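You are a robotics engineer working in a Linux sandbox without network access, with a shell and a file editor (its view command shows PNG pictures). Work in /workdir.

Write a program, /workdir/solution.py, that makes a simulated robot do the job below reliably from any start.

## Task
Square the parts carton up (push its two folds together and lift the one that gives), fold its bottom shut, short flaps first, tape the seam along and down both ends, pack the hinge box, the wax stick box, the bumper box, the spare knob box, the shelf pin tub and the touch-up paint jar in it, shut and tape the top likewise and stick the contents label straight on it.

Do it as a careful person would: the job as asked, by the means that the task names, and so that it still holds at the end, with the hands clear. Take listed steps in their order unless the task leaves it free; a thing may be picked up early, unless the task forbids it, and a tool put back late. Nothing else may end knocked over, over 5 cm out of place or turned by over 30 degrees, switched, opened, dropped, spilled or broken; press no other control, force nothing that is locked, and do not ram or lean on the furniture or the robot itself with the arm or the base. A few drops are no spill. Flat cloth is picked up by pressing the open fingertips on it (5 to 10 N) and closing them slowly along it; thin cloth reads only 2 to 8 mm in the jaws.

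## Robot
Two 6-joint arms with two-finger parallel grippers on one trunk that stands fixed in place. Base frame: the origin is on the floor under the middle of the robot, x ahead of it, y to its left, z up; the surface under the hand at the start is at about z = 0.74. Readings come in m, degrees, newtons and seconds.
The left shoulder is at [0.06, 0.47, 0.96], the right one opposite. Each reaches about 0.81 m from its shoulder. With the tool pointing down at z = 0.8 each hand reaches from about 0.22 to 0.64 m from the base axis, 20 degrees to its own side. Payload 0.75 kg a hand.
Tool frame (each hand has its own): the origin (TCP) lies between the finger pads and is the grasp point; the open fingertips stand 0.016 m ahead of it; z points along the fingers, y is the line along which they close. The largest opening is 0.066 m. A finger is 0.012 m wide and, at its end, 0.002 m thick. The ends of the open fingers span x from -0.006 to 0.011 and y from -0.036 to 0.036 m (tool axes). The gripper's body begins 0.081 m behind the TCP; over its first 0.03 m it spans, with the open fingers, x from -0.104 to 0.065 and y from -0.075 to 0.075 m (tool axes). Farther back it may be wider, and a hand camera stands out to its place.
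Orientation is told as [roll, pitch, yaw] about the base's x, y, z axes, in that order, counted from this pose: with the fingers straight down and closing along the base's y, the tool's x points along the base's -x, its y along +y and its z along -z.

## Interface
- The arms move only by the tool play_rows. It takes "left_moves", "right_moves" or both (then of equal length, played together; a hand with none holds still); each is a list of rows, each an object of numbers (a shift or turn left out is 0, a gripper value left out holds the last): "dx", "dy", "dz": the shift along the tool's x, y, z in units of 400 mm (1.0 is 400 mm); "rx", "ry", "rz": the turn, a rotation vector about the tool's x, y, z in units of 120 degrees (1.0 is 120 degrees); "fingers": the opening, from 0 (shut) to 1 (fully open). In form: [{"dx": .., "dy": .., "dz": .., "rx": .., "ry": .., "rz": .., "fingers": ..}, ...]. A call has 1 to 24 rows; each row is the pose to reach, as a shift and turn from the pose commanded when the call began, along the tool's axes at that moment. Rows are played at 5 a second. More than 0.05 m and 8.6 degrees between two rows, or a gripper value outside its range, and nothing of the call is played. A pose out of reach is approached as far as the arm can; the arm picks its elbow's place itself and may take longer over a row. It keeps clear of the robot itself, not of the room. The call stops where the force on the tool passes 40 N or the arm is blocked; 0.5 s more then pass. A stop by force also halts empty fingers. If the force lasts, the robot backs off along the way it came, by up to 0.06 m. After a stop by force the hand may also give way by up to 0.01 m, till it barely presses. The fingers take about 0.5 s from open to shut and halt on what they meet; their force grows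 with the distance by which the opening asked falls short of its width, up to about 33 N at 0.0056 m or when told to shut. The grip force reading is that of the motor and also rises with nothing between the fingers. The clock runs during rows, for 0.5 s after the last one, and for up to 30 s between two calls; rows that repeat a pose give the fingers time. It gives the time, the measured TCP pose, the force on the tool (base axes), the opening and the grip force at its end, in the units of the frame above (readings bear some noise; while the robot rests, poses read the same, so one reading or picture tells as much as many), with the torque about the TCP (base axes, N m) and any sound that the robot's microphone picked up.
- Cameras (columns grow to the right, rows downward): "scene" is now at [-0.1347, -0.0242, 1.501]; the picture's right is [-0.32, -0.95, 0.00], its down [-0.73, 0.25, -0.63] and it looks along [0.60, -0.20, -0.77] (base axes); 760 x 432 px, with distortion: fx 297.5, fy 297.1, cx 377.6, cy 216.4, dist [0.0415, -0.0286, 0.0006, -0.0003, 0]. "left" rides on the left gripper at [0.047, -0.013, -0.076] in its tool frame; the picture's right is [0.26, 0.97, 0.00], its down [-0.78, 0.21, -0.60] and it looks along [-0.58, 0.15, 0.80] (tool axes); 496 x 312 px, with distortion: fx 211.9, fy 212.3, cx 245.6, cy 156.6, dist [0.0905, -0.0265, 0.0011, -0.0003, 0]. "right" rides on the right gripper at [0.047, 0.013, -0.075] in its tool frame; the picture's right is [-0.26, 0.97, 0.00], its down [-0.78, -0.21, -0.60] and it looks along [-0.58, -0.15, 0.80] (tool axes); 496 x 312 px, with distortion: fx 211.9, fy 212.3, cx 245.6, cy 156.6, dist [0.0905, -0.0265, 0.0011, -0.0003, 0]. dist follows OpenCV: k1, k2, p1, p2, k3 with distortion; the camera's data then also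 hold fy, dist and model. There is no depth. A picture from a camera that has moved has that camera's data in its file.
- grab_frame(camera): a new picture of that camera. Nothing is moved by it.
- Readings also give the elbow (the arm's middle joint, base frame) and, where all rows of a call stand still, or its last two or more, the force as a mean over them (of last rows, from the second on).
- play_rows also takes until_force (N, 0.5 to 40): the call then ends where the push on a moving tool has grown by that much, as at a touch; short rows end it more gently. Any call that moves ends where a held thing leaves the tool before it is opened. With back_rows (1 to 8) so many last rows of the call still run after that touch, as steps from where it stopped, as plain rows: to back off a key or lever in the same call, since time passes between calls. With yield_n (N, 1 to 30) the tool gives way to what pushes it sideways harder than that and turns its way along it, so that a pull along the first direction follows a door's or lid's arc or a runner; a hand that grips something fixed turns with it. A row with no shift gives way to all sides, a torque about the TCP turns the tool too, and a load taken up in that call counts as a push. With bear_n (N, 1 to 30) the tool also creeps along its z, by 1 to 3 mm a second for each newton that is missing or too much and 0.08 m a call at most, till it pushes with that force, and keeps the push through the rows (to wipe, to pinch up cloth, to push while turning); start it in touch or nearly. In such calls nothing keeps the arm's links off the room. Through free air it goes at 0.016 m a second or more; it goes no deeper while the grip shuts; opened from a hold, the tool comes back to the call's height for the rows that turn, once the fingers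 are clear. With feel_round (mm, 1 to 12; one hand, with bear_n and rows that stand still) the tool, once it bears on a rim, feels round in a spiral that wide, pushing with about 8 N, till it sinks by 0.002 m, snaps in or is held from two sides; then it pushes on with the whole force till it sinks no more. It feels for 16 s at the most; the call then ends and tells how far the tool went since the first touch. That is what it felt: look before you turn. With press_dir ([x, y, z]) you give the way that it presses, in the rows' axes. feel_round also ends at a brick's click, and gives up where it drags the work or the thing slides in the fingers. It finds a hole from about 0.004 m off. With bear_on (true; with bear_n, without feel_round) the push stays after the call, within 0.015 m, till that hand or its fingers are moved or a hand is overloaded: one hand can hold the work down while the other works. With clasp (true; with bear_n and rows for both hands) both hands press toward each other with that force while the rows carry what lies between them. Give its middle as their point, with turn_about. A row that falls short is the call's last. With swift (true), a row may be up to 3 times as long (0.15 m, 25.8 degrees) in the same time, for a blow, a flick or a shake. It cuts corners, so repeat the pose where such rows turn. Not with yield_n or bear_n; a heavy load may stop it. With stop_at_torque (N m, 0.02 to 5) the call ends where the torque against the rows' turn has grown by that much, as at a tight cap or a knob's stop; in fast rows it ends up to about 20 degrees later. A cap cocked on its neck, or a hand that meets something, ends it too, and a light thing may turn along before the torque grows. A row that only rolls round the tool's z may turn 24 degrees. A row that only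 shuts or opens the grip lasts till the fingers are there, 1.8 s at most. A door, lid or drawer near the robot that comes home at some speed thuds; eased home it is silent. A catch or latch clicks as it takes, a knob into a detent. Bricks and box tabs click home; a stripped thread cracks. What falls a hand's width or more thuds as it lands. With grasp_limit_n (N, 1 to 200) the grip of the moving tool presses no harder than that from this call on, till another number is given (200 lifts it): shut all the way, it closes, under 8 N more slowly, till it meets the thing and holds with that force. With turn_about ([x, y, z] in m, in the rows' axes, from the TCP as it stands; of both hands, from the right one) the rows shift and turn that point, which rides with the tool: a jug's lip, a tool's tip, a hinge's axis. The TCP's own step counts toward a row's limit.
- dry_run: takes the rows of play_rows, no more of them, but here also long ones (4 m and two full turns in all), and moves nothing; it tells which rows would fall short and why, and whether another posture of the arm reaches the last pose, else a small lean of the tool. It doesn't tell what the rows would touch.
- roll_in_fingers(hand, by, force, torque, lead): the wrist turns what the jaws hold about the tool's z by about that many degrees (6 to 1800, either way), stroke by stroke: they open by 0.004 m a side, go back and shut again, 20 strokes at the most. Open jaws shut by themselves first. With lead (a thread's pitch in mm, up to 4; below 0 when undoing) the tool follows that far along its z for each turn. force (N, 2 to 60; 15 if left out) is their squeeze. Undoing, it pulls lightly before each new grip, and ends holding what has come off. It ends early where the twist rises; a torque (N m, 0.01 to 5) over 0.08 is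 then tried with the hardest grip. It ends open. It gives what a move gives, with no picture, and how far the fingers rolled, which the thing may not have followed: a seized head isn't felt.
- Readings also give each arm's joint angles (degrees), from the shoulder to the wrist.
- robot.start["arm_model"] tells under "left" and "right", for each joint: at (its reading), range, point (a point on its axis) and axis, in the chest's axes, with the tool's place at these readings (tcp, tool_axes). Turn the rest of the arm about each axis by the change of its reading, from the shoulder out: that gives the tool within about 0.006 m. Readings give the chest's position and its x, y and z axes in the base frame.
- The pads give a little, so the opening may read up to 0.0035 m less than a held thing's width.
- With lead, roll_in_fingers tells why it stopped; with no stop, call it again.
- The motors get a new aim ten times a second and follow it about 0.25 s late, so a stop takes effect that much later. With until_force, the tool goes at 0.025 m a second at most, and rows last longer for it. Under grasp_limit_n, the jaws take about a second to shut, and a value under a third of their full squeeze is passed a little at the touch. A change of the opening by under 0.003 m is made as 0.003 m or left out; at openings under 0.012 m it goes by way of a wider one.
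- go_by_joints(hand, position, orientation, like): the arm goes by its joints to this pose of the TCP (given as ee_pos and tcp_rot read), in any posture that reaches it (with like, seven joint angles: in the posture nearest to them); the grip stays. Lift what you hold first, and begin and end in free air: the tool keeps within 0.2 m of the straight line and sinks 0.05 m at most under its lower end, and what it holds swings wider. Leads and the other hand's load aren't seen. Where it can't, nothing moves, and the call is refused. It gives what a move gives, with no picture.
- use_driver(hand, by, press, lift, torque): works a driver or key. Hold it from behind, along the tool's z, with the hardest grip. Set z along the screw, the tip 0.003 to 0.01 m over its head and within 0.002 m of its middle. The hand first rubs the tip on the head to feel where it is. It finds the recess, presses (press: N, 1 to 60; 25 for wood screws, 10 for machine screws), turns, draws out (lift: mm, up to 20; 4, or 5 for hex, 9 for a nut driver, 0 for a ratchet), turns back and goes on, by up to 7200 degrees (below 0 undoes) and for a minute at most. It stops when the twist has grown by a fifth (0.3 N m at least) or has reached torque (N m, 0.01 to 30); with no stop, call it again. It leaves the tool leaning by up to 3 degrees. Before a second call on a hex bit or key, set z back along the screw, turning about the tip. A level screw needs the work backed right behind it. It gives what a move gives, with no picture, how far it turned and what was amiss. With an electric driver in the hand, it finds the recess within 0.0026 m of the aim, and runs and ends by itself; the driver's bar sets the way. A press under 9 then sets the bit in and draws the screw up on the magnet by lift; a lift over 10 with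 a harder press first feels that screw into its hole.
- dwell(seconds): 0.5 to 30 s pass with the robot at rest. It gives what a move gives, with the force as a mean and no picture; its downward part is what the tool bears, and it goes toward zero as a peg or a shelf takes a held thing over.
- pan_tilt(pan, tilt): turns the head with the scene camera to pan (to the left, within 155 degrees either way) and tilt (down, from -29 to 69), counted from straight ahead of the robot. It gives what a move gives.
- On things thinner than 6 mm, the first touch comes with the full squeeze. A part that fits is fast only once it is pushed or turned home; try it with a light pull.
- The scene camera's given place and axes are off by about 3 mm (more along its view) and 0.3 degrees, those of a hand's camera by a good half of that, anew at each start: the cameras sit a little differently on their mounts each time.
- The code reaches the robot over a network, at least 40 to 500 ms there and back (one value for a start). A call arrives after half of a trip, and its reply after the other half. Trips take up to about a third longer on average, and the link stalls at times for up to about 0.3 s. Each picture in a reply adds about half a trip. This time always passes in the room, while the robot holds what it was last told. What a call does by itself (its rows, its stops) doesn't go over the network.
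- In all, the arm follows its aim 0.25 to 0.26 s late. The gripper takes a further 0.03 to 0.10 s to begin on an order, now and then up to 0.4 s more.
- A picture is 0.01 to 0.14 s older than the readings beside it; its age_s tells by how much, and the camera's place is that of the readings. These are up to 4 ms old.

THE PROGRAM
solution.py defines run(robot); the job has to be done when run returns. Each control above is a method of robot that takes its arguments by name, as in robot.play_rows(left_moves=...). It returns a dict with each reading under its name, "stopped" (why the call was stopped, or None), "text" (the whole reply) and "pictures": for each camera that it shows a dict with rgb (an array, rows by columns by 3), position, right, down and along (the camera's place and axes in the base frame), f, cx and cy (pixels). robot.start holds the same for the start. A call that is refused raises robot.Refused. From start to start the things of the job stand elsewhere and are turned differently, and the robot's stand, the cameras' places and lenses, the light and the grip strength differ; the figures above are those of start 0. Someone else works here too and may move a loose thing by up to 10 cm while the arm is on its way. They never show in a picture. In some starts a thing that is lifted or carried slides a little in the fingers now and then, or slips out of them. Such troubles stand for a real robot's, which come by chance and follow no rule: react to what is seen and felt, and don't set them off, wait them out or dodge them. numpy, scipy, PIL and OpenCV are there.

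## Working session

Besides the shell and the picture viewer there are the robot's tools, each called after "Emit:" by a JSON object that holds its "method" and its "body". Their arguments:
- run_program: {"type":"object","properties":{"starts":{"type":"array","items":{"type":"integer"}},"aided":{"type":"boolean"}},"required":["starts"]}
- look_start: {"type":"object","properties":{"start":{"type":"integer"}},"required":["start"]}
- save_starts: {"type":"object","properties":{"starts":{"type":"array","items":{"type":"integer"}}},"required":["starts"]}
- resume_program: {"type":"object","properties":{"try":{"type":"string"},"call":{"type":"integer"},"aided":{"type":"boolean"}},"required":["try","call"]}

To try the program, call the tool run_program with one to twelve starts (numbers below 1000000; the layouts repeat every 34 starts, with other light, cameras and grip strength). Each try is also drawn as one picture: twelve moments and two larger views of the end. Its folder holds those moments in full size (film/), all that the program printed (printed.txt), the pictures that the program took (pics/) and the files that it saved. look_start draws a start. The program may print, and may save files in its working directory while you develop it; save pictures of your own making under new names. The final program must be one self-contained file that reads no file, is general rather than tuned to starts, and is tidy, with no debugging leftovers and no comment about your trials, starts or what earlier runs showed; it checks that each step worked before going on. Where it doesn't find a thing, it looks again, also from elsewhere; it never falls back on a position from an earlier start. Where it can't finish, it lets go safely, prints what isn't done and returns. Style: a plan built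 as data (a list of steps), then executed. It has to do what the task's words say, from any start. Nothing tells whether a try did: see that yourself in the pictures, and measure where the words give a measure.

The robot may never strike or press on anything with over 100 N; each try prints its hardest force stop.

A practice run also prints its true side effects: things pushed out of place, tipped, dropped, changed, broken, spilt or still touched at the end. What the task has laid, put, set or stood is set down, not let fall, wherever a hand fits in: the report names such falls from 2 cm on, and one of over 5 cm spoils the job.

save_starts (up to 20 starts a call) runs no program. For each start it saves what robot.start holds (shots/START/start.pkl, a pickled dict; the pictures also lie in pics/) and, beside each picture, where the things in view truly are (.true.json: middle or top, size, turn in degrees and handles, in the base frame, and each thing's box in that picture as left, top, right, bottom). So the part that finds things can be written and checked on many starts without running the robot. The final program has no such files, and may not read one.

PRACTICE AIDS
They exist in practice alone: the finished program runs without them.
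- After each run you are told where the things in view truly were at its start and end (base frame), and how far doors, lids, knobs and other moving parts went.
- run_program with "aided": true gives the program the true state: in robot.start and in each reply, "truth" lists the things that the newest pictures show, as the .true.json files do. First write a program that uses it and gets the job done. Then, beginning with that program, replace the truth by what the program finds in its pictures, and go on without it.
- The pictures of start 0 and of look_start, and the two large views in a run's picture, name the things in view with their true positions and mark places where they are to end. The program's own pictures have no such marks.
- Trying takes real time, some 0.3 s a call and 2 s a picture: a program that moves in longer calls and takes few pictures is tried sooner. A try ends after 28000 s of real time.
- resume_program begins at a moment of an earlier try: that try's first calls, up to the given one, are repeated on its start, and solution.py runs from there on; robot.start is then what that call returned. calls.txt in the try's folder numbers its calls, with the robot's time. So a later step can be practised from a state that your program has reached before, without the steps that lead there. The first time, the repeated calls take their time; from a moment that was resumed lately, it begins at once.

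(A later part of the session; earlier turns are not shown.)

```bash
cd /workdir; cat src/world.py src/ways.py
```

```text
# ---------------------------------------------------------------- what the arms must keep clear of

def block(centre, size, R=np.eye(3)):
    return np.asarray(centre, float), R, np.asarray(size, float) / 2


def stacked(blocks):
    return tuple(np.array(part) for part in zip(*blocks))


def distances(points, stack):
    """Distance from each point to the nearest of the stacked blocks."""
    centre, R, half = stack
    beyond = np.abs((points[None] - centre[:, None]) @ R) - half[:, None]
    return (np.sqrt((np.maximum(beyond, 0) ** 2).sum(2)) + np.minimum(beyond.max(2), 0)).min(0)


def gap_to(balls, stack):
    return float((distances(balls[0], stack) - balls[1]).min())


FINGER_BALLS = 16


@lru_cache(256)
def gripper_balls(hand, opening):
    """The gripper as balls (x, y, z, radius) in the tool frame, the fingers' first."""
    finger = [(0.002, 0.0, 0.011, 0.004), (0.002, 0.0, 0.0, 0.006), (0.001, 0.002, -0.015, 0.008), (0.0, 0.004, -0.032, 0.011),
              (-0.006, 0.008, -0.05, 0.013), (0.006, 0.008, -0.05, 0.013), (-0.012, 0.01, -0.068, 0.014), (0.012, 0.01, -0.068, 0.014)]
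    balls = [(x, side * (opening / 2 + y), z, r) for x, y, z, r in finger for side in (1, -1)]
    balls += [(x, y, z, 0.008) for x in (-0.025, 0.0, 0.025) for y in np.linspace(-0.067, 0.067, 8) for z in (-0.089, -0.105)]
    balls += [(0.047, -0.013 if hand == "left" else 0.013, -0.088, 0.018), (-0.08, 0.0, -0.105, 0.027), (-0.05, 0.0, -0.13, 0.018),
              (0.0, 0.0, -0.135, 0.036), (0.0, 0.0, -0.17, 0.036)]
    return np.array(balls)


def arm_balls(hand, q, opening, held=None, mounts=MOUNT):
    """Centres and radii of balls that fill the arm and what it holds (balls in the tool frame)."""
    points, _, (p, R) = chain(hand, q, mounts)
    tool = gripper_balls(hand, round(opening, 3))
    if held is not None:
        tool = np.vstack([tool, held])
    fore = points[3] + np.linspace(0, 1, 8)[:, None] * (points[2] - points[3])
    upper = points[2] + np.linspace(0.2, 0.8, 4)[:, None] * (points[1] - points[2])
    return (np.vstack([p + tool[:, :3] @ R.T, fore, upper]),
            np.r_[tool[:, 3], 0.036, 0.036, 0.036, 0.034, 0.034, 0.04, 0.05, 0.055, [0.045] * 4])


def gap_between(a, b):
    return float((cdist(a[0], b[0]) - a[1][:, None] - b[1]).min())


CAMERA_PLACE = {"left": vec(0.047, -0.013, -0.076), "right": vec(0.047, 0.013, -0.076)}
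CAMERA_AXIS = {"left": vec(-0.5, 0.14, 0.85), "right": vec(-0.5, -0.14, 0.85)}
ROBOT_BLOCKS = [block((-0.12, 0, 0.72), (0.6, 1.2, 0.2)), block((-0.17, 0, 1.25), (0.14, 0.14, 0.9)),
                block((0.04, 0.47, 0.85), (0.2, 0.18, 0.1)), block((0.04, -0.47, 0.85), (0.2, 0.18, 0.1))]


ROBOT_STACK = stacked(ROBOT_BLOCKS)


def shortest_way(nodes, free):
    """The cheapest chain of joint vectors from nodes[0] to nodes[1] such that free(a, b) holds for each leg, or None."""
    nodes = np.array(nodes)
    weighted = nodes * [1.6, 1.8, 1.3, 0.6, 0.7, 0.4]
    cost = cdist(weighted, weighted) + 0.12 + 0.8 * (np.outer(nodes[:, 4], nodes[:, 4]) < 0)
    checked = set()
    for _ in range(600):
        length, before = dijkstra(cost, indices=1, return_predecessors=True)
        if np.isinf(length[0]):
            break
        way = [0]
        while way[-1] != 1:
            way.append(before[way[-1]])
        for a, b in zip(way, way[1:]):
            if (a, b) not in checked and not free(nodes[a], nodes[b]):
                cost[a, b] = cost[b, a] = np.inf
                break
            checked.add((a, b))
        else:
            return list(nodes[way])
    return None


def way_points(hand, start, goal, rng, count):
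    """Postures worth passing: above and behind both ends, and others raised between them."""
    found = []
    for q in (start, goal):
        p, R = fk(hand, q)
        for shift in (0.05 * Z, 0.11 * Z, 0.2 * Z, -0.05 * R[:, 2], 0.06 * Z - 0.06 * R[:, 2], 0.13 * Z - 0.1 * R[:, 2]):
            try:
                found.append(ik(hand, p + shift, R, near=q))
            except OutOfReach:
                pass
        found += [q + [0, -0.2, 0, 0, 0, 0], q + [0, -0.45, 0.2, 0, 0, 0]]
    found += [start + (goal - start) * k + [0, -up, up / 3, 0, 0, 0] for k in (0.3, 0.5, 0.7) for up in (0.2, 0.45)]
    found += [start + (goal - start) * rng.random() + rng.normal(0, 1, 6) * [0.3, 0.25, 0.3, 0.4, 0.4, 0.5] + [0, -0.25, 0, 0, 0, 0]
              for _ in range(count)]
    return [q for q in found if joint_margin(q) > 6]


def best_of(options, ratings, enough):
    """The option with the best least rating; ratings(option) yields them. The search is content with less as it goes on."""
    best = -0.5, None
    for count, option in enumerate(options):
        least = np.inf
        for rating in ratings(option):
            least = min(least, rating)
            if least <= best[0]:
                break
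        else:
            best = least, option
        if best[0] >= enough * 0.997 ** count:
            break
    print('  best', round(best[0], 4), count)  # DEV
    return best


def places_round(x, y, yaw, reach, turns):
    """Places and yaws near these, the nearest first."""
    options = [(dx, dy, turn) for dx in np.arange(reach[0], reach[1], 0.012) for dy in np.arange(reach[2], reach[3], 0.015) for turn in turns]
    return [(vec(x + dx, y + dy, TABLE), yaw + turn) for dx, dy, turn in sorted(options, key=lambda o: np.linalg.norm(o * vec(1, 1, 0.003)))]


class Planner(Rig):
    """A rig that knows what stands around it."""

    def __init__(self, robot):
        super().__init__(robot)
        self.things = {"robot": ROBOT_BLOCKS, "bench": [block((0.8, 0, TABLE - 0.05), (1.2, 3.0, 0.1))]}
        self.rng = np.random.default_rng(0)

    def balls(self, hand, q=None, opening=None, as_read=False):
        arm = self.arm[hand]
        q, opening = arm.goal if q is None else q, arm.opening if opening is None else opening
        return arm_balls(hand, q - as_read * arm.offset, opening, self.held[hand], NOMINAL if as_read else MOUNT)

    def look(self, camera):
        view = self.picture(camera)
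        balls = [arm_balls(hand, arm.q, arm.opening) for hand, arm in self.arm.items()]
        return Sight(view, [np.concatenate(parts) for parts in zip(*balls)])

    def blocks(self, skip=()):
        return [b for name, group in self.things.items() if name not in skip for b in group]

    def gauge(self, hand, opening=None, skip=(), other=True):
        """A function of the joint angles: the least distance from the arm to the things and to the other arm.

        The robot guards its own body by the joints' readings, so that is checked for the readings as well."""
        stack = stacked(self.blocks(skip))
        mate_true, mate_read = self.balls(OTHER[hand]), self.balls(OTHER[hand], as_read=True)

        def room(q):
            true, read = self.balls(hand, q, opening), self.balls(hand, q, opening, True)
            least = min(gap_to(true, stack), gap_to(read, ROBOT_STACK))
            least = min(least, (true[0][FINGER_BALLS:, 2] - true[1][FINGER_BALLS:]).min() - TABLE)
            return min(least, gap_between(true, mate_true) - 0.005, gap_between(read, mate_read)) if other else least

        return room

    def rate(self, hand, way, fingers, skip=(), other=False):
        """How much room there is along a way, a degree to a joint's limit counting as 1.5 mm."""
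        try:
            margin, path = postures_for(hand, way)[0]
        except OutOfReach:
            return -1.0
        room = self.gauge(hand, fingers * FULL_OPENING, skip, other)
        return min(0.0015 * margin, *map(room, path[::-2] + path[:1]))

    def rate_both(self, ways, fingers, skip=()):
        """Like rate, for both hands moving in step."""
        least = min(self.rate(hand, ways[hand], fingers[hand], skip) for hand in HANDS)
        for poses in zip(*(ways[hand] for hand in HANDS)) if least > 0 else ():
            for as_read in (False, True):
                least = min(least, 0.004 + gap_between(*(self.balls(hand, ik(hand, *pose[:2]), fingers[hand] * FULL_OPENING, as_read)
                                                         for hand, pose in zip(HANDS, poses))))
        return least

    def clearance(self, points, skip=()):
        return float(distances(points, stacked(self.blocks(("bench", "carton") + skip))).min())

    def transfer(self, hand, q, fingers=None):
        """Bring the arm to joint angles q through free air."""
        arm = self.arm[hand]
        if fingers is not None and fingers * FULL_OPENING < arm.opening - 0.003:
            self.grip(hand, fingers, 2)
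        room = self.gauge(hand, arm.opening if fingers is None else fingers * FULL_OPENING)
        for count in (0, 30, 80, 80):
            ends = [(self.balls(hand, s)[0], min(room(s), 0.03) - 0.003) for s in (arm.goal, q)]

            def fits(s):
                centres = self.balls(hand, s)[0]
                return room(s) >= min([0.03] + [least + 0.15 * np.abs(centres - end).max() for end, least in ends])

            def free(a, b):
                n = int(np.abs(self.balls(hand, a)[0] - self.balls(hand, b)[0]).max() / 0.015 + np.abs(a - b).max() / 0.2) + 2
                return all(fits(a + (b - a) * k / n) for k in sorted(range(1, n), key=lambda k: -(k & -k)))

            way = shortest_way([arm.goal, q] + list(filter(fits, way_points(hand, arm.goal, q, self.rng, count))), free)
            if way and all(self.leg(hand, b, fingers) for b in way[1:]):
                return
        raise Trouble(f"the {hand} arm finds no free way")

    def leg(self, hand, q, fingers):
        """Go straight by the joints; where the wrist is nearly straight, rows cannot tell the joints' way."""
        path = self.swing_path(hand, q)
        bent = [abs(s[4]) > 0.2 for s in [self.arm[hand].goal] + path]
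        first = 0
        while first < len(path):
            last = first + 1
            if bent[first] and bent[last]:
                while last < len(path) and bent[last + 1]:
                    last += 1
                went = self.follow({hand: path[first:last]}, {hand: fingers})
            else:
                while last < len(path) and not bent[last] and (last < first + 6 or abs(path[last - 1][4]) < 0.12):
                    last += 1
                went = self.by_joints(hand, path[last - 1])
                if went is None:
                    went = self.follow({hand: path[first:last]}, {hand: fingers})
            if not went or np.abs(self.arm[hand].q - self.arm[hand].goal).max() > 0.3:
                self.arm[hand].goal = self.arm[hand].q
                return False
            first = last
        if fingers is not None and abs(fingers * FULL_OPENING - self.arm[hand].opening) > 0.004:
            self.grip(hand, fingers, 2)
        return True

    def make_ready(self, hand, poses, fingers=None):
        """Go to the first of the poses, in the wrist posture that can follow them all."""
        now = self.arm[hand].goal
        _, path = max(postures_for(hand, poses), key=lambda f: min(f[0], 10) - np.abs(f[1][0] - now).sum())
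        self.transfer(hand, path[0], fingers)

    def view_from(self, hand, eye, point):
        """Take a picture of a point with a hand's camera from about the place `eye`."""
        now, room, options = self.arm[hand].goal, self.gauge(hand, FULL_OPENING), []
        along = unit(point - eye)
        for spin in range(0, 360, 20):
            R = rot(along, spin) @ frame(along, np.cross(Z + 0.01 * X, along)) @ frame(CAMERA_AXIS[hand], Y).T
            try:
                first = ik(hand, eye - R @ CAMERA_PLACE[hand], R)
            except OutOfReach:
                continue
            options += [(np.abs(q - now).sum(), q) for q in (first, other_wrist(first))
                        if joint_margin(q) > 8 and room(q) > 0.025]
        if not options:
            raise OutOfReach(f"the {hand} camera cannot look from {np.round(eye, 2)}")
        self.transfer(hand, min(options, key=lambda option: option[0])[1], 1)
        self.call("dwell", seconds=0.5)
        return self.look(hand)


# ---------------------------------------------------------------- the hands' ways, given the things' places

L, R = HANDS


def joined(*ways):
    """Ways for both hands, one after the other."""
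    return {hand: sum((way[hand] for way in ways), []) for hand in HANDS}


def press_way(flat, goal):
    """The right hand's open fingertips press on the flat carton and drag it; it follows a turn only while it slides."""
    strokes = 1 + 2 * int(abs(goal.yaw - flat.yaw) / 9 + 0.6)
    way = []
    for k in range(strokes + 1):
        share = k / strokes
        at = Flat(flat.middle + (goal.middle - flat.middle) * share - 0.04 * Y * (k % 2 == 1 and k < strokes), flat.yaw + (goal.yaw - flat.yaw) * share)
        way.append((*tip(at.at(-0.015, 0, 0.011), aim(at.yaw + 180, 84)), -10 * Z))
    return [raised(way[0], 0.07), raised(way[0], 0.012)] + way + [raised(way[-1], 0.004), raised(way[-1], 0.07)]


def squaring_ways(flat):
    """The left hand's way as a stop at the left fold; the right one's in parts: push, lift, bend over, let back."""
    fold, crease, u = flat.at(-0.205, 0.01), flat.at(0.035, 0.01, 0.004), flat.along

    def stop(along, up):
        return tip(fold + along * u + up * Z, aim(flat.yaw + 15, 48, -90))

    def poke(angle, push, up=0.0, force=(0, 0)):
        """One fingertip is at the right fold; as that rises, the other one comes down on the upper wall."""
        axes = aim(flat.yaw + 180, np.interp(angle, [40, 75, 85], [45, 80, 90]), np.interp(angle, [40, 85], [28, 45]))
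        edge = crease + WIDTH * (np.cos(np.radians(angle)) * u + np.sin(np.radians(angle)) * Z)
        other = axes[:, 1] * np.sign(axes[:, 1] @ (Z - u))
        return (*tip(edge - push * u + up * Z + 0.004 * axes[:, 0] + 0.034 * other, axes), -force[0] * u - force[1] * Z)

    left = [stop(-0.015, 0.04), stop(-0.014, -0.001), stop(0.006, -0.001), stop(-0.04, 0.02), stop(-0.15, 0.2)]
    right = [[poke(2, -0.015, 0.04), poke(2, -0.014, -0.003), poke(2, 0.012, -0.003)],
             [poke(8, 0.012), poke(14, 0.012), poke(20, 0.008)] + [poke(angle, 0.004) for angle in range(30, 71, 10)]
             + [poke(78, 0.002, 0, (0, 3)), poke(85, 0, 0.003, (1, 8))],
             [poke(angle, 0, 0.003, (np.interp(angle, [90, 125], [1, 0]), np.interp(angle, [100, 130], [8, 5]))) for angle in range(95, 136, 10)],
             [poke(angle, 0, up) for angle, up in ((128, 0.003), (118, 0.005), (108, 0.008), (100, 0.015), (100, 0.05))]]
    return left, right


def lying_tube(flat):
    return Carton(flat.at(-0.08), flat.yaw, LYING, shear=5)


Carry = namedtuple("Carry", "roll turn up top force")
STAND_UP, TURN_OVER, BRING = Carry(90, -90, 0, 0.94, 12), Carry(-35, 180, -0.025, 0.94, 12), Carry(180, 0, 0.025, 0.85, 15)


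def carry_stages(K, goal, carry):
    """Where the clasped point goes, as (point, azimuth, roll): from the carton's place, through the air, to the goal."""
    start = K.centre + carry.up * K.up
    end = goal.centre + carry.up * np.cos(np.radians(carry.turn)) * Z
    over = [(vec(*(start + (end - start) * k)[:2], carry.top), K.yaw + (goal.yaw - K.yaw) * k, carry.roll + carry.turn * k)
            for k in np.linspace(0, 1, 13)]
    return [(start, *over[0][1:])] + over + [(end, *over[-1][1:])]


def carried_surface(K, stages):
    """Points of the carton all along its way."""
    start, _, first = stages[0]
    own = K.surface() - start
    return np.vstack([p + own @ (rot(Z, az - K.yaw) @ rot(K.along, roll - first)).T for p, az, roll in stages])


def beside(stage):
    return clasp(stage[0] + 0.02 * Z, *stage[1:], 0.035)


def carry_ways(stages):
    return joined(beside(stages[0]), *(clasp(*stage) for stage in stages), beside(stages[-1]))


def clasp(point, az, roll, gap=0.0, force=0.0, skew=0.0):
    """Both hands on the carton's end walls: the left one is a pivot, the right one's two fingertips turn it."""
    u = heading(az)
    up, lean = rot(u, roll) @ Z, np.radians(6 * np.cos(np.radians(roll)))
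    z = rot(Z, skew) @ (-np.cos(lean) * u - np.sin(lean) * up)
    left, right = aim(az, 7), frame(z, np.cross(z, up))
    reach = (LENGTH / 2 + BOARD + 0.001 + gap) * u
    return {L: [(*tip(point - reach + 0.006 * left[:, 0], left), force * u)],
            R: [(*tip(point + reach - 0.002 * right[:, 0], right), -force * u)]}


def flap_ways(K, kind, first, last, effort=1.0):
    """Both hands' shut fingertips push a pair of flaps from one angle to another, against each other."""
    az, ways = K.yaw, {}
    if kind == "short":
        hands = {L: (-1, aim(az - K.shear, 60)), R: (1, aim(az - K.shear + 180, 60))}
        radii, moments, shift = [0.068, 0.05], [0, 0.3, 0.35, 0.12], 0.0
    else:
        hands = {L: (1, aim(az - 28, 42, 90)), R: (-1, aim(az + 91, 55, 180))}
        radii, moments, shift = [0.066, 0.066], [0, 0.4, 0.45, 0.3], -0.055
    for hand, (side, axes) in hands.items():
        hinge, inward = K.hinge(kind, side)
        ways[hand] = []
        for angle in np.linspace(first, last, int(abs(last - first) / 12) + 2):
            radius, moment = np.interp(angle, [60, 110], radii), np.interp(angle, [-3, 15, 45, 90], moments)
            point = on_flap(hinge + shift * K.along, inward, angle, radius, 0.006)
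            ways[hand].append((*tip(point, axes), on_flap(0, inward, angle, 0, -effort * moment / radius)))
    return ways


def hold_way(K):
    """The left hand's open fingertips press one long flap each."""
    axes = aim(K.yaw, 50)
    return [(*tip(K.at(-0.07, 0, up), axes), -force * Z) for up, force in ((0.085, 0), (0.05, 0), (0.03, 3), (0.004, 14))]


def side_hold_way(K):
    """The left hand holds the carton down beside the seam."""
    axes = aim(K.yaw - 45, 27, -90)
    return [(*tip(K.at(-0.068, across, up), axes), -force * Z) for across, up, force in ((0.08, 0.04, 0), (0.06, 0.015, 0), (0.06, 0.004, 12))]


def gun_pose(K, grip, along, up, lean, twist=0.0, push=(0, 0)):
    """The tool pose that puts the roller over the seam; the gun leans forward by lean and pushes along and down."""
    c, s = np.cos(np.radians(lean)), np.sin(np.radians(lean))
    x, y = s * K.along - c * Z, c * K.along + s * Z
    axes = rot(K.along, -twist) @ np.column_stack([x, y, np.cross(x, y)])
    return (*placed(grip, K.at(along, 0, up) - axes @ ROLLER, axes), push[0] * K.along - push[1] * Z)


def tape_ways(K, grip):
    """The roller's way in parts: to the far wall, up it, along the first of the seam, along the rest, down the near wall, away."""
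    low = K.stance == UPRIGHT
    tail, start, end, twist = (0.043, -60, 66, 14) if low else (0.055, -66, 75, 0)
    parts = ([(0.16, -tail + 0.01, start), (0.14, -tail, start)],
             [(0.134, -tail, start, 0, (-5, 0)), (0.134, -0.008, start, 0, (-5, 0)), (0.145, 0.02, -40), (0.108, 0.025, 0)],
             [(0.108, 0.012, 0, 0, (0, 6)), (0.03, 0.012, 5, 0, (0, 6))],
             [(-0.108, 0.012, 10, 0, (0, 6)), (-0.115, 0.025, 25), (-0.15, 0.015, 56, twist / 3), (-0.148, -0.014, end, twist / 2)],
             [(-0.134, -0.014, end, twist / 2, (5, 0)), (-0.134, -tail - 0.003, end, twist, (5, 0))],
             [(-0.155, -tail, end - 5, twist), (-0.16, -0.025, 50, twist / 2), (-0.16, 0, 35), (-0.16, 0.03, 20), (-0.16, 0.07, 10)])
    return [[gun_pose(K, grip, *point) for point in part] for part in parts]
```

```bash
cd /workdir; cat src/carton.py src/things.py src/dev.py src/dev2.py hdr.py
```

```text
# ---------------------------------------------------------------- the carton

LENGTH, WIDTH, HEIGHT, BOARD = 0.24, 0.17, 0.101, 0.004
LONG_FLAP, SHORT_FLAP = 0.085, 0.082


def tip(p, R):
    """The tool pose that puts the fingertips at p."""
    return p - 0.016 * R[:, 2], R


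# The dark lines on the flat carton: the slots between its flaps, its creases and the edges that face the robot.
FLAT_LINES = np.array([(x, y, TABLE + z) for x, y, z in (
    (-0.035, 0.052, 0.011), (-0.035, 0.128, 0.011), (-0.035, -0.052, 0.011), (-0.035, -0.128, 0.011),
    (-0.2, 0.047, 0.008), (-0.04, 0.047, 0.012), (-0.2, -0.047, 0.008), (-0.04, -0.047, 0.012),
    (-0.03, 0.051, 0.013), (0.2, 0.051, 0.013), (-0.03, -0.051, 0.013), (0.2, -0.051, 0.013),
    (-0.2, -0.134, 0.005), (0.2, -0.136, 0.007), (-0.206, -0.13, 0.004), (-0.206, 0.13, 0.004))])


class Flat:
    """The carton lying flat: its middle and the direction from its left fold to its right one."""

    def __init__(self, middle, yaw):
        self.middle, self.yaw, self.along = vec(*middle[:2], TABLE), yaw, heading(yaw)

    def at(self, along, across=0.0, up=0.0):
        return self.middle + rot(Z, self.yaw) @ vec(along, across, up)

    def surface(self):
        return np.array([self.at(x, y, 0.007) for x, y, _ in border((LENGTH + WIDTH, 0.272))])

    def blocks(self):
        return [block(self.at(0, 0, 0.007), (LENGTH + WIDTH, 0.272, 0.014), rot(Z, self.yaw))]


LYING, ON_FLAPS, UPRIGHT = "lying on its side", "standing on its open flaps", "standing on its bottom"


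class Carton:
    """The opened carton: the place of its middle, its long direction, how it stands, and its upper flaps' angles.

    Lying, its upper end is the one toward the robot. Shear is by how much its corners are off the square."""

    def __init__(self, place, yaw, stance, flaps=(0, 0), shear=0.0):
        self.yaw, self.stance, self.flaps, self.shear = yaw, stance, tuple(flaps), shear
        level = {LYING: 0.002 + (WIDTH + 0.002) / 2 * np.cos(np.radians(shear)), ON_FLAPS: 0.137, UPRIGHT: 0.052}[stance]
        self.centre, self.along = vec(*place[:2], TABLE + level), heading(yaw)
        self.up = heading(yaw - 90) if stance == LYING else Z
        self.across = np.cross(self.up, self.along)
        self.slant = rot(self.up, -shear) @ self.across

    def at(self, along, across, up=0.0):
        """A point given from the middle of the upper rim."""
        return self.centre + along * self.along + across * self.slant + (HEIGHT / 2 + up) * self.up

    def with_flaps(self, short, long):
        return Carton(self.centre, self.yaw, self.stance, (short, long), self.shear)

    def hinge(self, kind, side):
        """Middle of an upper flap's crease, and the way in which that flap folds."""
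        if kind == "short":
            return self.at(side * (LENGTH / 2 + 0.001), 0, -BOARD), side * np.cross(self.up, self.slant)
        return self.at(0, side * (WIDTH / 2 + 0.001)), -side * self.across

    def sides(self):
        """For each wall: its crease, its axes, its width and depth, and its flap's axes and length."""
        for kind, span, reach, angle in zip(("short", "long"), (WIDTH, LENGTH), (SHORT_FLAP, LONG_FLAP), self.flaps):
            for side in (1, -1):
                hinge, inward = self.hinge(kind, side)
                axes = np.column_stack([inward, np.cross(self.up, inward), self.up])
                depth = (hinge - self.centre) @ self.up + (0.052 if self.stance == UPRIGHT else HEIGHT / 2 + reach)
                yield hinge, axes, span, depth, rot(axes[:, 1], angle) @ axes, reach

    def blocks(self):
        return [b for hinge, axes, span, depth, flap, reach in self.sides()
                for b in (block(hinge - depth / 2 * self.up, (BOARD, span, depth), axes),
                          block(hinge + reach / 2 * flap[:, 2], (BOARD, span - 0.005, reach), flap))]

    def points(self):
        """For each wall, both ends of its foot, of its crease and of its flap's free edge."""
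        out = []
        for hinge, axes, span, depth, flap, reach in self.sides():
            outside, half = hinge - 0.003 * axes[:, 0], (span / 2 + 0.003) * axes[:, 1]
            edge = hinge + reach * flap[:, 2] - 0.001 * flap[:, 0]
            out += [middle + end * half for middle in (outside - depth * self.up, outside, edge) for end in (1, -1)]
        return np.array(out)

    def edges(self):
        """Those that can be seen as edges, as pairs of indices into points()."""
        pairs = []
        for wall in range(4):
            angle, covered = self.flaps[wall // 2], wall < 2 and self.flaps[1] > 70
            own = [(0, 1), (0, 2)] + ([(2, 3)] if angle > 25 else []) + ([] if covered or wall > 1 and angle > 80 else [(2, 4), (3, 5), (4, 5)])
            pairs += [(6 * wall + a, 6 * wall + b) for a, b in own]
        return pairs

    def surface(self):
        """Points spread over all its edges."""
        points = self.points()
        return np.vstack([np.linspace(points[6 * wall + a], points[6 * wall + b], 9)
                          for wall in range(4) for a, b in ((0, 1), (0, 2), (2, 3), (2, 4), (4, 5))])


def on_flap(hinge, inward, angle, radius, off=0.0):
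    """The point at radius from a flap's crease, off its outer face, when it is folded by angle."""
    c, s = np.cos(np.radians(angle)), np.sin(np.radians(angle))
    return hinge + radius * (c * Z + s * inward) + off * (s * Z - c * inward)


# ---------------------------------------------------------------- the other things of the job

HINGES, WAX, BUMPERS, KNOB, TUB, JAR = ("hinge box", "wax stick box", "bumper box", "spare knob box", "shelf pin tub",
                                        "touch-up paint jar")
ITEMS = {HINGES: ("blue", (0.078, 0.044, 0.040)), WAX: ("orange", (0.075, 0.032, 0.022)), BUMPERS: ("yellow", (0.062, 0.040, 0.020)),
         KNOB: ("green", (0.046, 0.042, 0.040)), TUB: ("grey", (0.041, 0.041, 0.034)), JAR: ("grey", (0.041, 0.041, 0.042))}


class Item:
    """A thing to pack: the middle of its underside and the direction of its length."""

    def __init__(self, name, foot, yaw, size=None):
        self.name, self.foot, self.yaw = name, np.array(foot, float), yaw
        self.tint, self.round = ITEMS[name][0], name in (TUB, JAR)
        self.size = vec(*ITEMS[name][1]) if size is None else size

    def blocks(self):
        middle = self.foot + self.size[2] / 2 * Z
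        if self.round:
            return [block(middle, self.size * [0.92, 0.38, 1], rot(Z, a)) for a in (0, 45, 90, 135)]
        return [block(middle, self.size, rot(Z, self.yaw))]

    def points(self):
        if self.round:
            return np.vstack([ring(self.foot, 0.019), ring(self.foot + self.size[2] * Z, 0.0205)])
        return corners(self.blocks()[0])

    def symmetries(self):
        turns = range(0, 360, 20) if self.round else range(0, 360, 90 if self.name == KNOB else 180)
        return [Item(self.name, self.foot, wrap(self.yaw + turn), self.size[[1, 0, 2]] if turn % 180 == 90 else self.size) for turn in turns]

    def fingers(self, spare):
        return min(1.0, (self.size[1] + spare) / FULL_OPENING)

    def grip(self, tilt, along=0.0):
        """Tool pose in the item's frame, closing across it and leaning back along it by tilt."""
        return vec(along, 0, max(0.019 - 0.00012 * abs(tilt), self.size[2] - 0.015)), rot(Y, -tilt) @ DOWN

    def balls(self, grip):
        r = min(self.size[1:]) / 2
        reach = self.size / 2 - r
        centres = np.array([vec(x, y, self.size[2] / 2) for x in (-reach[0], 0, reach[0]) for y in (-reach[1], reach[1])])
        return np.column_stack([(centres - grip[0]) @ grip[1], np.full(len(centres), 1.15 * r)])


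Berth = namedtuple("Berth", "first last across level tilt offset")
BERTHS = {WAX: Berth(-0.066, -0.079, 0.004, 0.007, -12, 0.0225), BUMPERS: Berth(0.072, 0.086, -0.008, 0.007, 36, -0.016),
          HINGES: Berth(0.002, 0.002, -0.042, 0.006, 8, 0), JAR: Berth(-0.022, -0.022, 0.042, 0.005, 4, 0),
          TUB: Berth(0.044, 0.028, 0.042, 0.006, 22, 0), KNOB: Berth(0.002, 0.002, -0.042, 0.046, 8, 0)}


def packing_grip(item):
    return item.grip(BERTHS[item.name].tilt, BERTHS[item.name].offset)


def square_grips(item):
    return [item.grip(tilt) for tilt in (0, 15, -15, 28, -28, 40, 50)]


def slanting_grips(item):
    """Grips for the edge of an arm's reach: the item rights itself between the fingers."""
    return [(p + abs(side) * 0.0002 * Z, rot(Z, turn) @ rot(X, side) @ axes)
            for p, axes in map(item.grip, (20, 35, 48)) for turn in (-30, -15, 0, 15, 30) for side in (-14, 0, 14)]


def placed(grip, origin, axes):
    """The tool pose for a grip on a thing whose frame has this origin and these axes."""
    return origin + axes @ grip[0], axes @ grip[1]


def raised(pose, by):
    return pose[0] + by * Z, pose[1]


LABEL, LABEL_LEVEL = vec(0.114, 0.076), TABLE + 0.075


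class Feeder:
    """The label feeder, given by the middle of its label and the direction from the label's free edge inward."""

    def __init__(self, middle, yaw):
        self.middle, self.yaw, self.axes = vec(*middle[:2], LABEL_LEVEL), yaw, rot(Z, yaw)

    def blocks(self):
        return [block(self.middle + self.axes @ vec(0.026, 0, -0.0375), (0.12, 0.12, 0.075), self.axes)]

    def label_blocks(self):
        return [block(self.middle, (*LABEL, 0.002), self.axes)]


ROLLER, HUB, GUN_LEVEL = vec(0.2355, -0.0348, 0), vec(0.1326, 0.0264, 0.0245), TABLE + 0.029
GUN_RED = np.vstack([ring(HUB, 0.036), corners(block((0.006, 0, 0.001), (0.126, 0.018, 0.032)))])
GUN_GRIP = (vec(0.06, 0, -0.005), aim(0, 90, 180))
GUN_BALLS = np.array([(x, 0, 0, 0.018) for x in np.linspace(-0.05, 0.08, 6)]
                     + [(*(vec(0.1326, 0.0264, 0) + 0.026 * heading(a)), 0.031) for a in range(0, 360, 60)]
                     + [(0.2376, -0.0348, z, 0.0125) for z in (-0.016, 0, 0.016)] + [(0.2, -0.02, 0, 0.02)])


def in_tool(balls, grip):
    return np.column_stack([(balls[:, :3] - grip[0]) @ grip[1], balls[:, 3]])


GUN_HELD = in_tool(GUN_BALLS, GUN_GRIP)


class Gun:
    """The tape gun lying on its side: the middle of its handle and the direction from there toward the roller."""

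    def __init__(self, handle, yaw):
        self.handle, self.yaw, self.axes = vec(*handle[:2], GUN_LEVEL), yaw, rot(Z, yaw)

    def blocks(self):
        return [block(self.handle + self.axes @ centre, size, self.axes)
                for centre, size in ((vec(0.01, 0, 0), (0.14, 0.02, 0.036)), (vec(0.165, 0.017, 0), (0.17, 0.125, 0.058)))]
import builtins, pickle, os, json, glob, time
np.set_printoptions(precision=4, suppress=True, linewidth=170)
_log = open('log.txt', 'w')
def print(*a, **k): builtins.print(*a, **k, file=_log, flush=True)
TRUTH = {}
_call = Rig.call
def _dev_call(self, name, **kw):
    self.n = getattr(self, 'n', 0) + 1
    try: r = _call(self, name, **kw)
    except self.robot.Refused as e:
        print('   >> REFUSED', self.n, name, str(e)[:200], np.round(kw.get('like', [])), np.degrees(self.arm[kw.get('hand', 'left')].angles).round()); raise
    self.fresh = {t['name'].replace('parts carton ', ''): t for t in r.get('truth', []) or []}
    TRUTH.update(self.fresh)
    if 'left_ee_pos' in r:
        odd = [l for l in r["text"].split("\n") if not l.startswith(("time_s", "left_", "right_", "chest", "head", "left joints", "right joints", "truth", "stops so far"))]
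        if odd: print("   >>", self.n, [o[:150] for o in odd])
    return r
Rig.call = _dev_call
def carton(g, tag=''):
    T = g.fresh; s = f'#{g.n} {tag} '
    if 'parts carton' in T: t = T['parts carton']; s += f"C{t['centre']} y{t['yaw']:.0f} t{t['tilt']} "
    for n, t in sorted(T.items(), key=lambda a: a[0].split()[1:]):
        if 'now' in t and (abs(t['now']) > 2.5 or 'wall' in n) and not (n == 'back wall' and 'left wall' in T): s += ''.join(w[0] for w in n.split()[:2]) + f"={t['now']:.0f} "
    print(s)
def show(g, h, tag=''):
    a = g.arm[h]
    print(f"#{g.n} {tag} {h[0]} p{a.pose[0].round(3)} e{((a.pose[0] - a.target[0]) * 1000).round(0)} dq{np.degrees(a.q - a.goal).round(1)} F{a.force.round(0)} o{a.opening}")
def start_id(robot):
    return int(os.getcwd().split('start')[-1].split('_')[0]) if 'start' in os.getcwd() else int(os.environ.get('START', 0))
def flat_frame():
    """A = middle of left fold on the table, u = along walls to the right fold, a = toward the top flaps"""
    f = TRUTH['front bottom flap']; u = -unit(f['axis']); a = unit(np.cross(Z, u))
    m = np.array(f['pivot']) + 0.051 * a; m[2] = TABLE
    return m - 0.12 * u, u, a
def watch(g, n=8, dt=0.5):
    for k in range(n): g.call('dwell', seconds=dt); carton(g, f"t={g.reply['time_s']:.1f}")
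def keepview(g, cam, name):
    v = g.look(cam); pickle.dump(v.__dict__, open(f'view_{name}.pkl', 'wb')); return v
def box_truth(g, say=True):
    """centre, u (left->right wall), a (bottom->top), m (front->back wall) from whatever is in view"""
    T = g.fresh; th = np.radians(next((T[n]['now'] if n != 'back wall' else 180 - T[n]['now'] for n in ('left wall', 'right wall', 'back wall') if n in T), 90))
    e = 0.1725 * vec(np.cos(th), 0, np.sin(th)); P, Q = [], []
    mid = {'front': -e / 2, 'back': e / 2, 'left': vec(-0.1225, 0, 0), 'right': vec(0.1225, 0, 0)}
    for n, t in T.items():
        w = n.split()
        if n == 'parts carton': P.append(mid['front']); Q.append(t['centre'])
        elif w[-1] == 'wall': P.append(mid[w[0]]); Q.append(t['centre'])
        elif w[-1] == 'flap': P.append(mid[w[0]] + vec(0, (0.051 if w[0] in ('front', 'back') else 0.047) * (1 if w[1] == 'top' else -1), 0)); Q.append(t['pivot'])
    if len(P) < 3 and say: return
    P, Q = np.array(P), np.array(Q); r, res = Rotation.align_vectors(Q - Q.mean(0), P - P.mean(0)); R = r.as_matrix()
    c = Q.mean(0) - R @ P.mean(0)
    if say: print(f'   box c{c.round(3)} u{R[:,0].round(2)} a{R[:,1].round(2)} th{np.degrees(th):.0f} n{len(P)} res{res*1000:.1f}')
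    return c, R[:, 0], R[:, 1], R[:, 2], np.degrees(th)
_follow = Rig.follow
def _dev_follow(self, paths, *a, **k):
    n = len(next(iter(paths.values()))); gap = 1
    for i in range(n):
        B = [self.balls(h, paths[h][i] if h in paths else None) for h in HANDS]; gap = min(gap, gap_between(*B))
        B = [self.balls(h, paths[h][i] if h in paths else None, as_read=True) for h in HANDS]
        gap = min(gap, gap_between(*B) + .008, *[gap_to(b, stacked(ROBOT_BLOCKS[:1])) + .004 for b in B])
    m = min(joint_margin(q) for p in paths.values() for q in p)
    if gap < 0.012 or m < 4:
        s = f'   !! call {self.n + 1} gap {gap * 1000:.0f} margin {m:.0f}'; print(s)
        if self.reply['time_s'] < 0: builtins.print(s)
    return _follow(self, paths, *a, **k)
Rig.follow = _dev_follow
def true_grip(g, grip):
    """tool pose in the gun frame, from truth"""
    t = g.fresh.get('red tape gun')
    if not t: return grip
    p, T = g.pose(R); G = T @ grip[1].T; d = G.T @ (np.array(t['centre']) - t['handles'][0])
    G = G @ rot(Y, -np.degrees(np.arctan2(d[2], d[0])))
    o = (np.array(t['handles'][0]) + t['centre'] - G @ vec(.0934, .017, 0)) / 2
    new = G.T @ (p - o), G.T @ T; new[0][1] = 0
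    print('   true  ', new[0].round(4), turn_of(new[1] @ GUN_GRIP[1].T).round(1)); return new
def gun_true(g, K, grip):
    """roller (along, across, up) in the carton frame and lean, from truth"""
    t = g.fresh.get('red tape gun')
    if not t: return 'no truth'
    p, T = g.pose(R); G = T @ grip[1].T; d = unit(np.array(t['centre']) - t['handles'][0]); d0 = G @ unit(vec(.0934, .017, 0))
    G = Rotation.align_vectors([d], [d0])[0].as_matrix() @ G
    r = np.array(t['centre']) + G @ (ROLLER - [.0934, .017, 0]) - K.at(0, 0)
    return f"r({r @ K.along * 1000:.0f},{r @ K.across * 1000:.0f},{r[2] * 1000:.0f}) lean {np.degrees(np.arctan2(G[:, 0] @ K.along, -G[2, 0])):.0f} e{((p - g.target(R)[0]) @ np.column_stack([K.along, K.across, Z]) * 1000).round(0)} F{(g.arm[R].force @ np.column_stack([K.along, K.across, Z])).round(0)} o{g.arm[R].opening}"
def top_picture(g, K, name='top.png'):
    v = g.look('scene'); xs = np.arange(-.16, .16, .0005); cs = np.arange(-.1, .1, .0005)
    P = K.at(0, 0) + xs[None, :, None] * K.along + cs[::-1, None, None] * K.across + .002 * Z
    im = v.sample(v.rgb, v.project(P)).copy(); cv2.imwrite(name, im[..., ::-1])
_picture = Rig.picture
def _dev_picture(self, camera):
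    v = _picture(self, camera)
    if self.reply['time_s'] >= 0:
        os.makedirs('views', exist_ok=True)
        B = [arm_balls(h, a.q, a.opening) for h, a in self.arm.items()]
        pickle.dump(dict(view=v.__dict__, balls=[np.concatenate(p) for p in zip(*B)], truth=dict(self.fresh), pose={h: a.pose for h, a in self.arm.items()}, camera=camera), open(f'views/{self.n:04d}{camera[0]}.pkl', 'wb'))
    return v
Rig.picture = _dev_picture
def check(g, name, thing, *scores):
    T = g.fresh; e = ''
    if isinstance(thing, Item) and name in T: t = T[name]; e = f"{((thing.foot - t['centre'])[:2] * 1000).round()} {0 if thing.round else wrap(thing.yaw - t['yaw'], 180):.0f}" + (f" TILT {t['tilt']}" if t['tilt'] > 5 else '')
    elif name == 'label' and 'contents label' in T: t = T['contents label']; e = f"{((thing.middle - t['centre'])[:2] * 1000).round()} {thing.yaw - t['yaw'] - 90:.0f}"
    elif name == 'tape gun' and 'red tape gun' in T: t = T['red tape gun']; e = f"{((thing.handle - t['handles'][0])[:2] * 1000).round()} {thing.yaw - t['yaw']:.0f}"
    elif name == 'flat carton':
        e = f'at {thing.middle[:2].round(3)} {thing.yaw:.1f}'
        if 'left wall' in T: e += f" err {((thing.at(-.12) - T['left wall']['centre'])[:2] * 1000).round()}"
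    elif name == 'carton':
        e = f'at {thing.centre[:2].round(3)} {thing.yaw:.1f} sh {thing.shear:.0f} fl {np.round(thing.flaps)}'
        try:
            c, u, a, m, th = box_truth(g, False); sh = (90 - th) * np.sign(np.cross(thing.up, u) @ m)
            e += f" err {((thing.centre - c) * 1000).round()} {thing.yaw - azimuth(u):.1f} sh {thing.shear - sh:.1f} true" + ''.join(f" {T[n]['now']:.0f}" for n in sorted(T, key=lambda n: (n.split()[0] in ('front', 'back'), n)) if n.endswith(('top' if thing.stance == UPRIGHT else 'bottom') + ' flap'))
        except Exception: pass
    print(f'#{g.n} see {name} {e}', np.round(scores, 2))
SKIP = ('robot', 'arm', 'reply', 'rng', 'fresh')
def keep(g, tag=''):
    if g.reply['time_s'] < 0: return
    st = dict(job={k: v for k, v in g.__dict__.items() if k not in SKIP}, arms={h: {k: v for k, v in a.__dict__.items() if k in ('sent', 'goal', 'trim', 'load', 'push', 'point', 'offset')} for h, a in g.arm.items()},
              reply={k: v for k, v in g.reply.items() if k != 'pictures'}, truth=dict(TRUTH))
    dump(st, f"/workdir/cache/k{start_id(None)}_{g.reply['time_s']:.1f}.pkl"); print('KEEP', tag, 'time', g.reply['time_s'], 'n', g.n)
    open('/workdir/cache/index.txt', 'a').write(f"{os.path.basename(os.getcwd())} start {start_id(None)} time {g.reply['time_s']:.1f} n {g.n} {tag}\n")
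class _P(pickle.Pickler):
    def reducer_override(s, o):
        if type(o).__name__ in ('Item', 'Feeder', 'Gun', 'Flat', 'Carton', 'Clutter', 'Tube') and not isinstance(o, type): return dict, ({'__class': type(o).__name__, **o.__dict__},)
        return NotImplemented
def dump(o, f): _P(open(f, 'wb')).dump(o)
def revive(o):
    if isinstance(o, dict):
        d = {k: revive(v) for k, v in o.items()}
        if '__class' in d: c = globals()[d.pop('__class')]; x = c.__new__(c); x.__dict__.update(d); return x
        return d
    return [revive(v) for v in o] if isinstance(o, list) else o
def job(robot):
    g = Job(robot); g.n = 0; g.fresh = {t['name'].replace('parts carton ', ''): t for t in robot.start.get('truth', [])}; TRUTH.update(g.fresh)
    t = getattr(robot, '__dict__', {}).get('kept_time', robot.start['time_s'])
    if t > 0:
        fs = sorted((round(abs(float(f.split('_')[-1][:-4]) - t) * 2), -os.path.getmtime(f), f) for f in glob.glob(f"/workdir/cache/k{start_id(None)}_*.pkl"))
        assert fs and fs[0][0] <= 1, ('no kept state', t)
        st = revive(pickle.load(open(fs[0][2], 'rb'))); g.__dict__.update(st['job']); TRUTH.update({**st['truth'], **g.fresh}); MOUNT.update(g.fit['mount'])
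        for h, a in g.arm.items(): a.__dict__.update(st['arms'][h])
    if robot.start['time_s'] < 0:
        globals().update(find_flat=lambda *a: (g.flat, 1), fit_flat=lambda f, v: (f, 1), fit_carton=lambda c, *a, **k: (c, 1), find_gun=lambda *a: (g.gun, 1), fit_gun=lambda f, v: (f, 1),
                         find_label=lambda *a: (g.feeder, 1), fit_label=lambda f, v: (f, 1), find_item=lambda n, *a, **k: (g.items[n], 1), show=lambda *a: 0, box_truth=lambda *a: 0, fit_grip=lambda p, e, grip, *a: (grip, 1), carton=lambda *a: 0)
        _grip = Rig.grip
        def fake(self, hand, opening, rows=4, **o):
            _grip(self, hand, opening, rows); w = opening * .066 if opening else (.022 if hand == R else .04); self.robot.r[hand + '_opening'] = self.arm[hand].opening = w; return w
        Rig.grip = fake
    return g
def hush(g):
    g.call('pan_tilt', pan=150, tilt=-29); g.call('grab_frame', camera='scene'); g.head = None
def step(g, f, *a, tries=3):
    for k in range(tries):
        try: print(f'== {f.__name__} {a} t={g.reply["time_s"]:.0f}'); return f(*a)
        except Trouble as e:
            print('TROUBLE', repr(e))
            if k == tries - 1: raise
            g.rest(); g.note_items(g.scene(10), [n for n in g.items if n not in g.packed])
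for _f in ('core','world','cam','calib','vision','carton','things','finding','ways','skills','dev','dev2'): exec(compile(open(f'/workdir/src/{_f}.py').read(),_f,'exec'))
```

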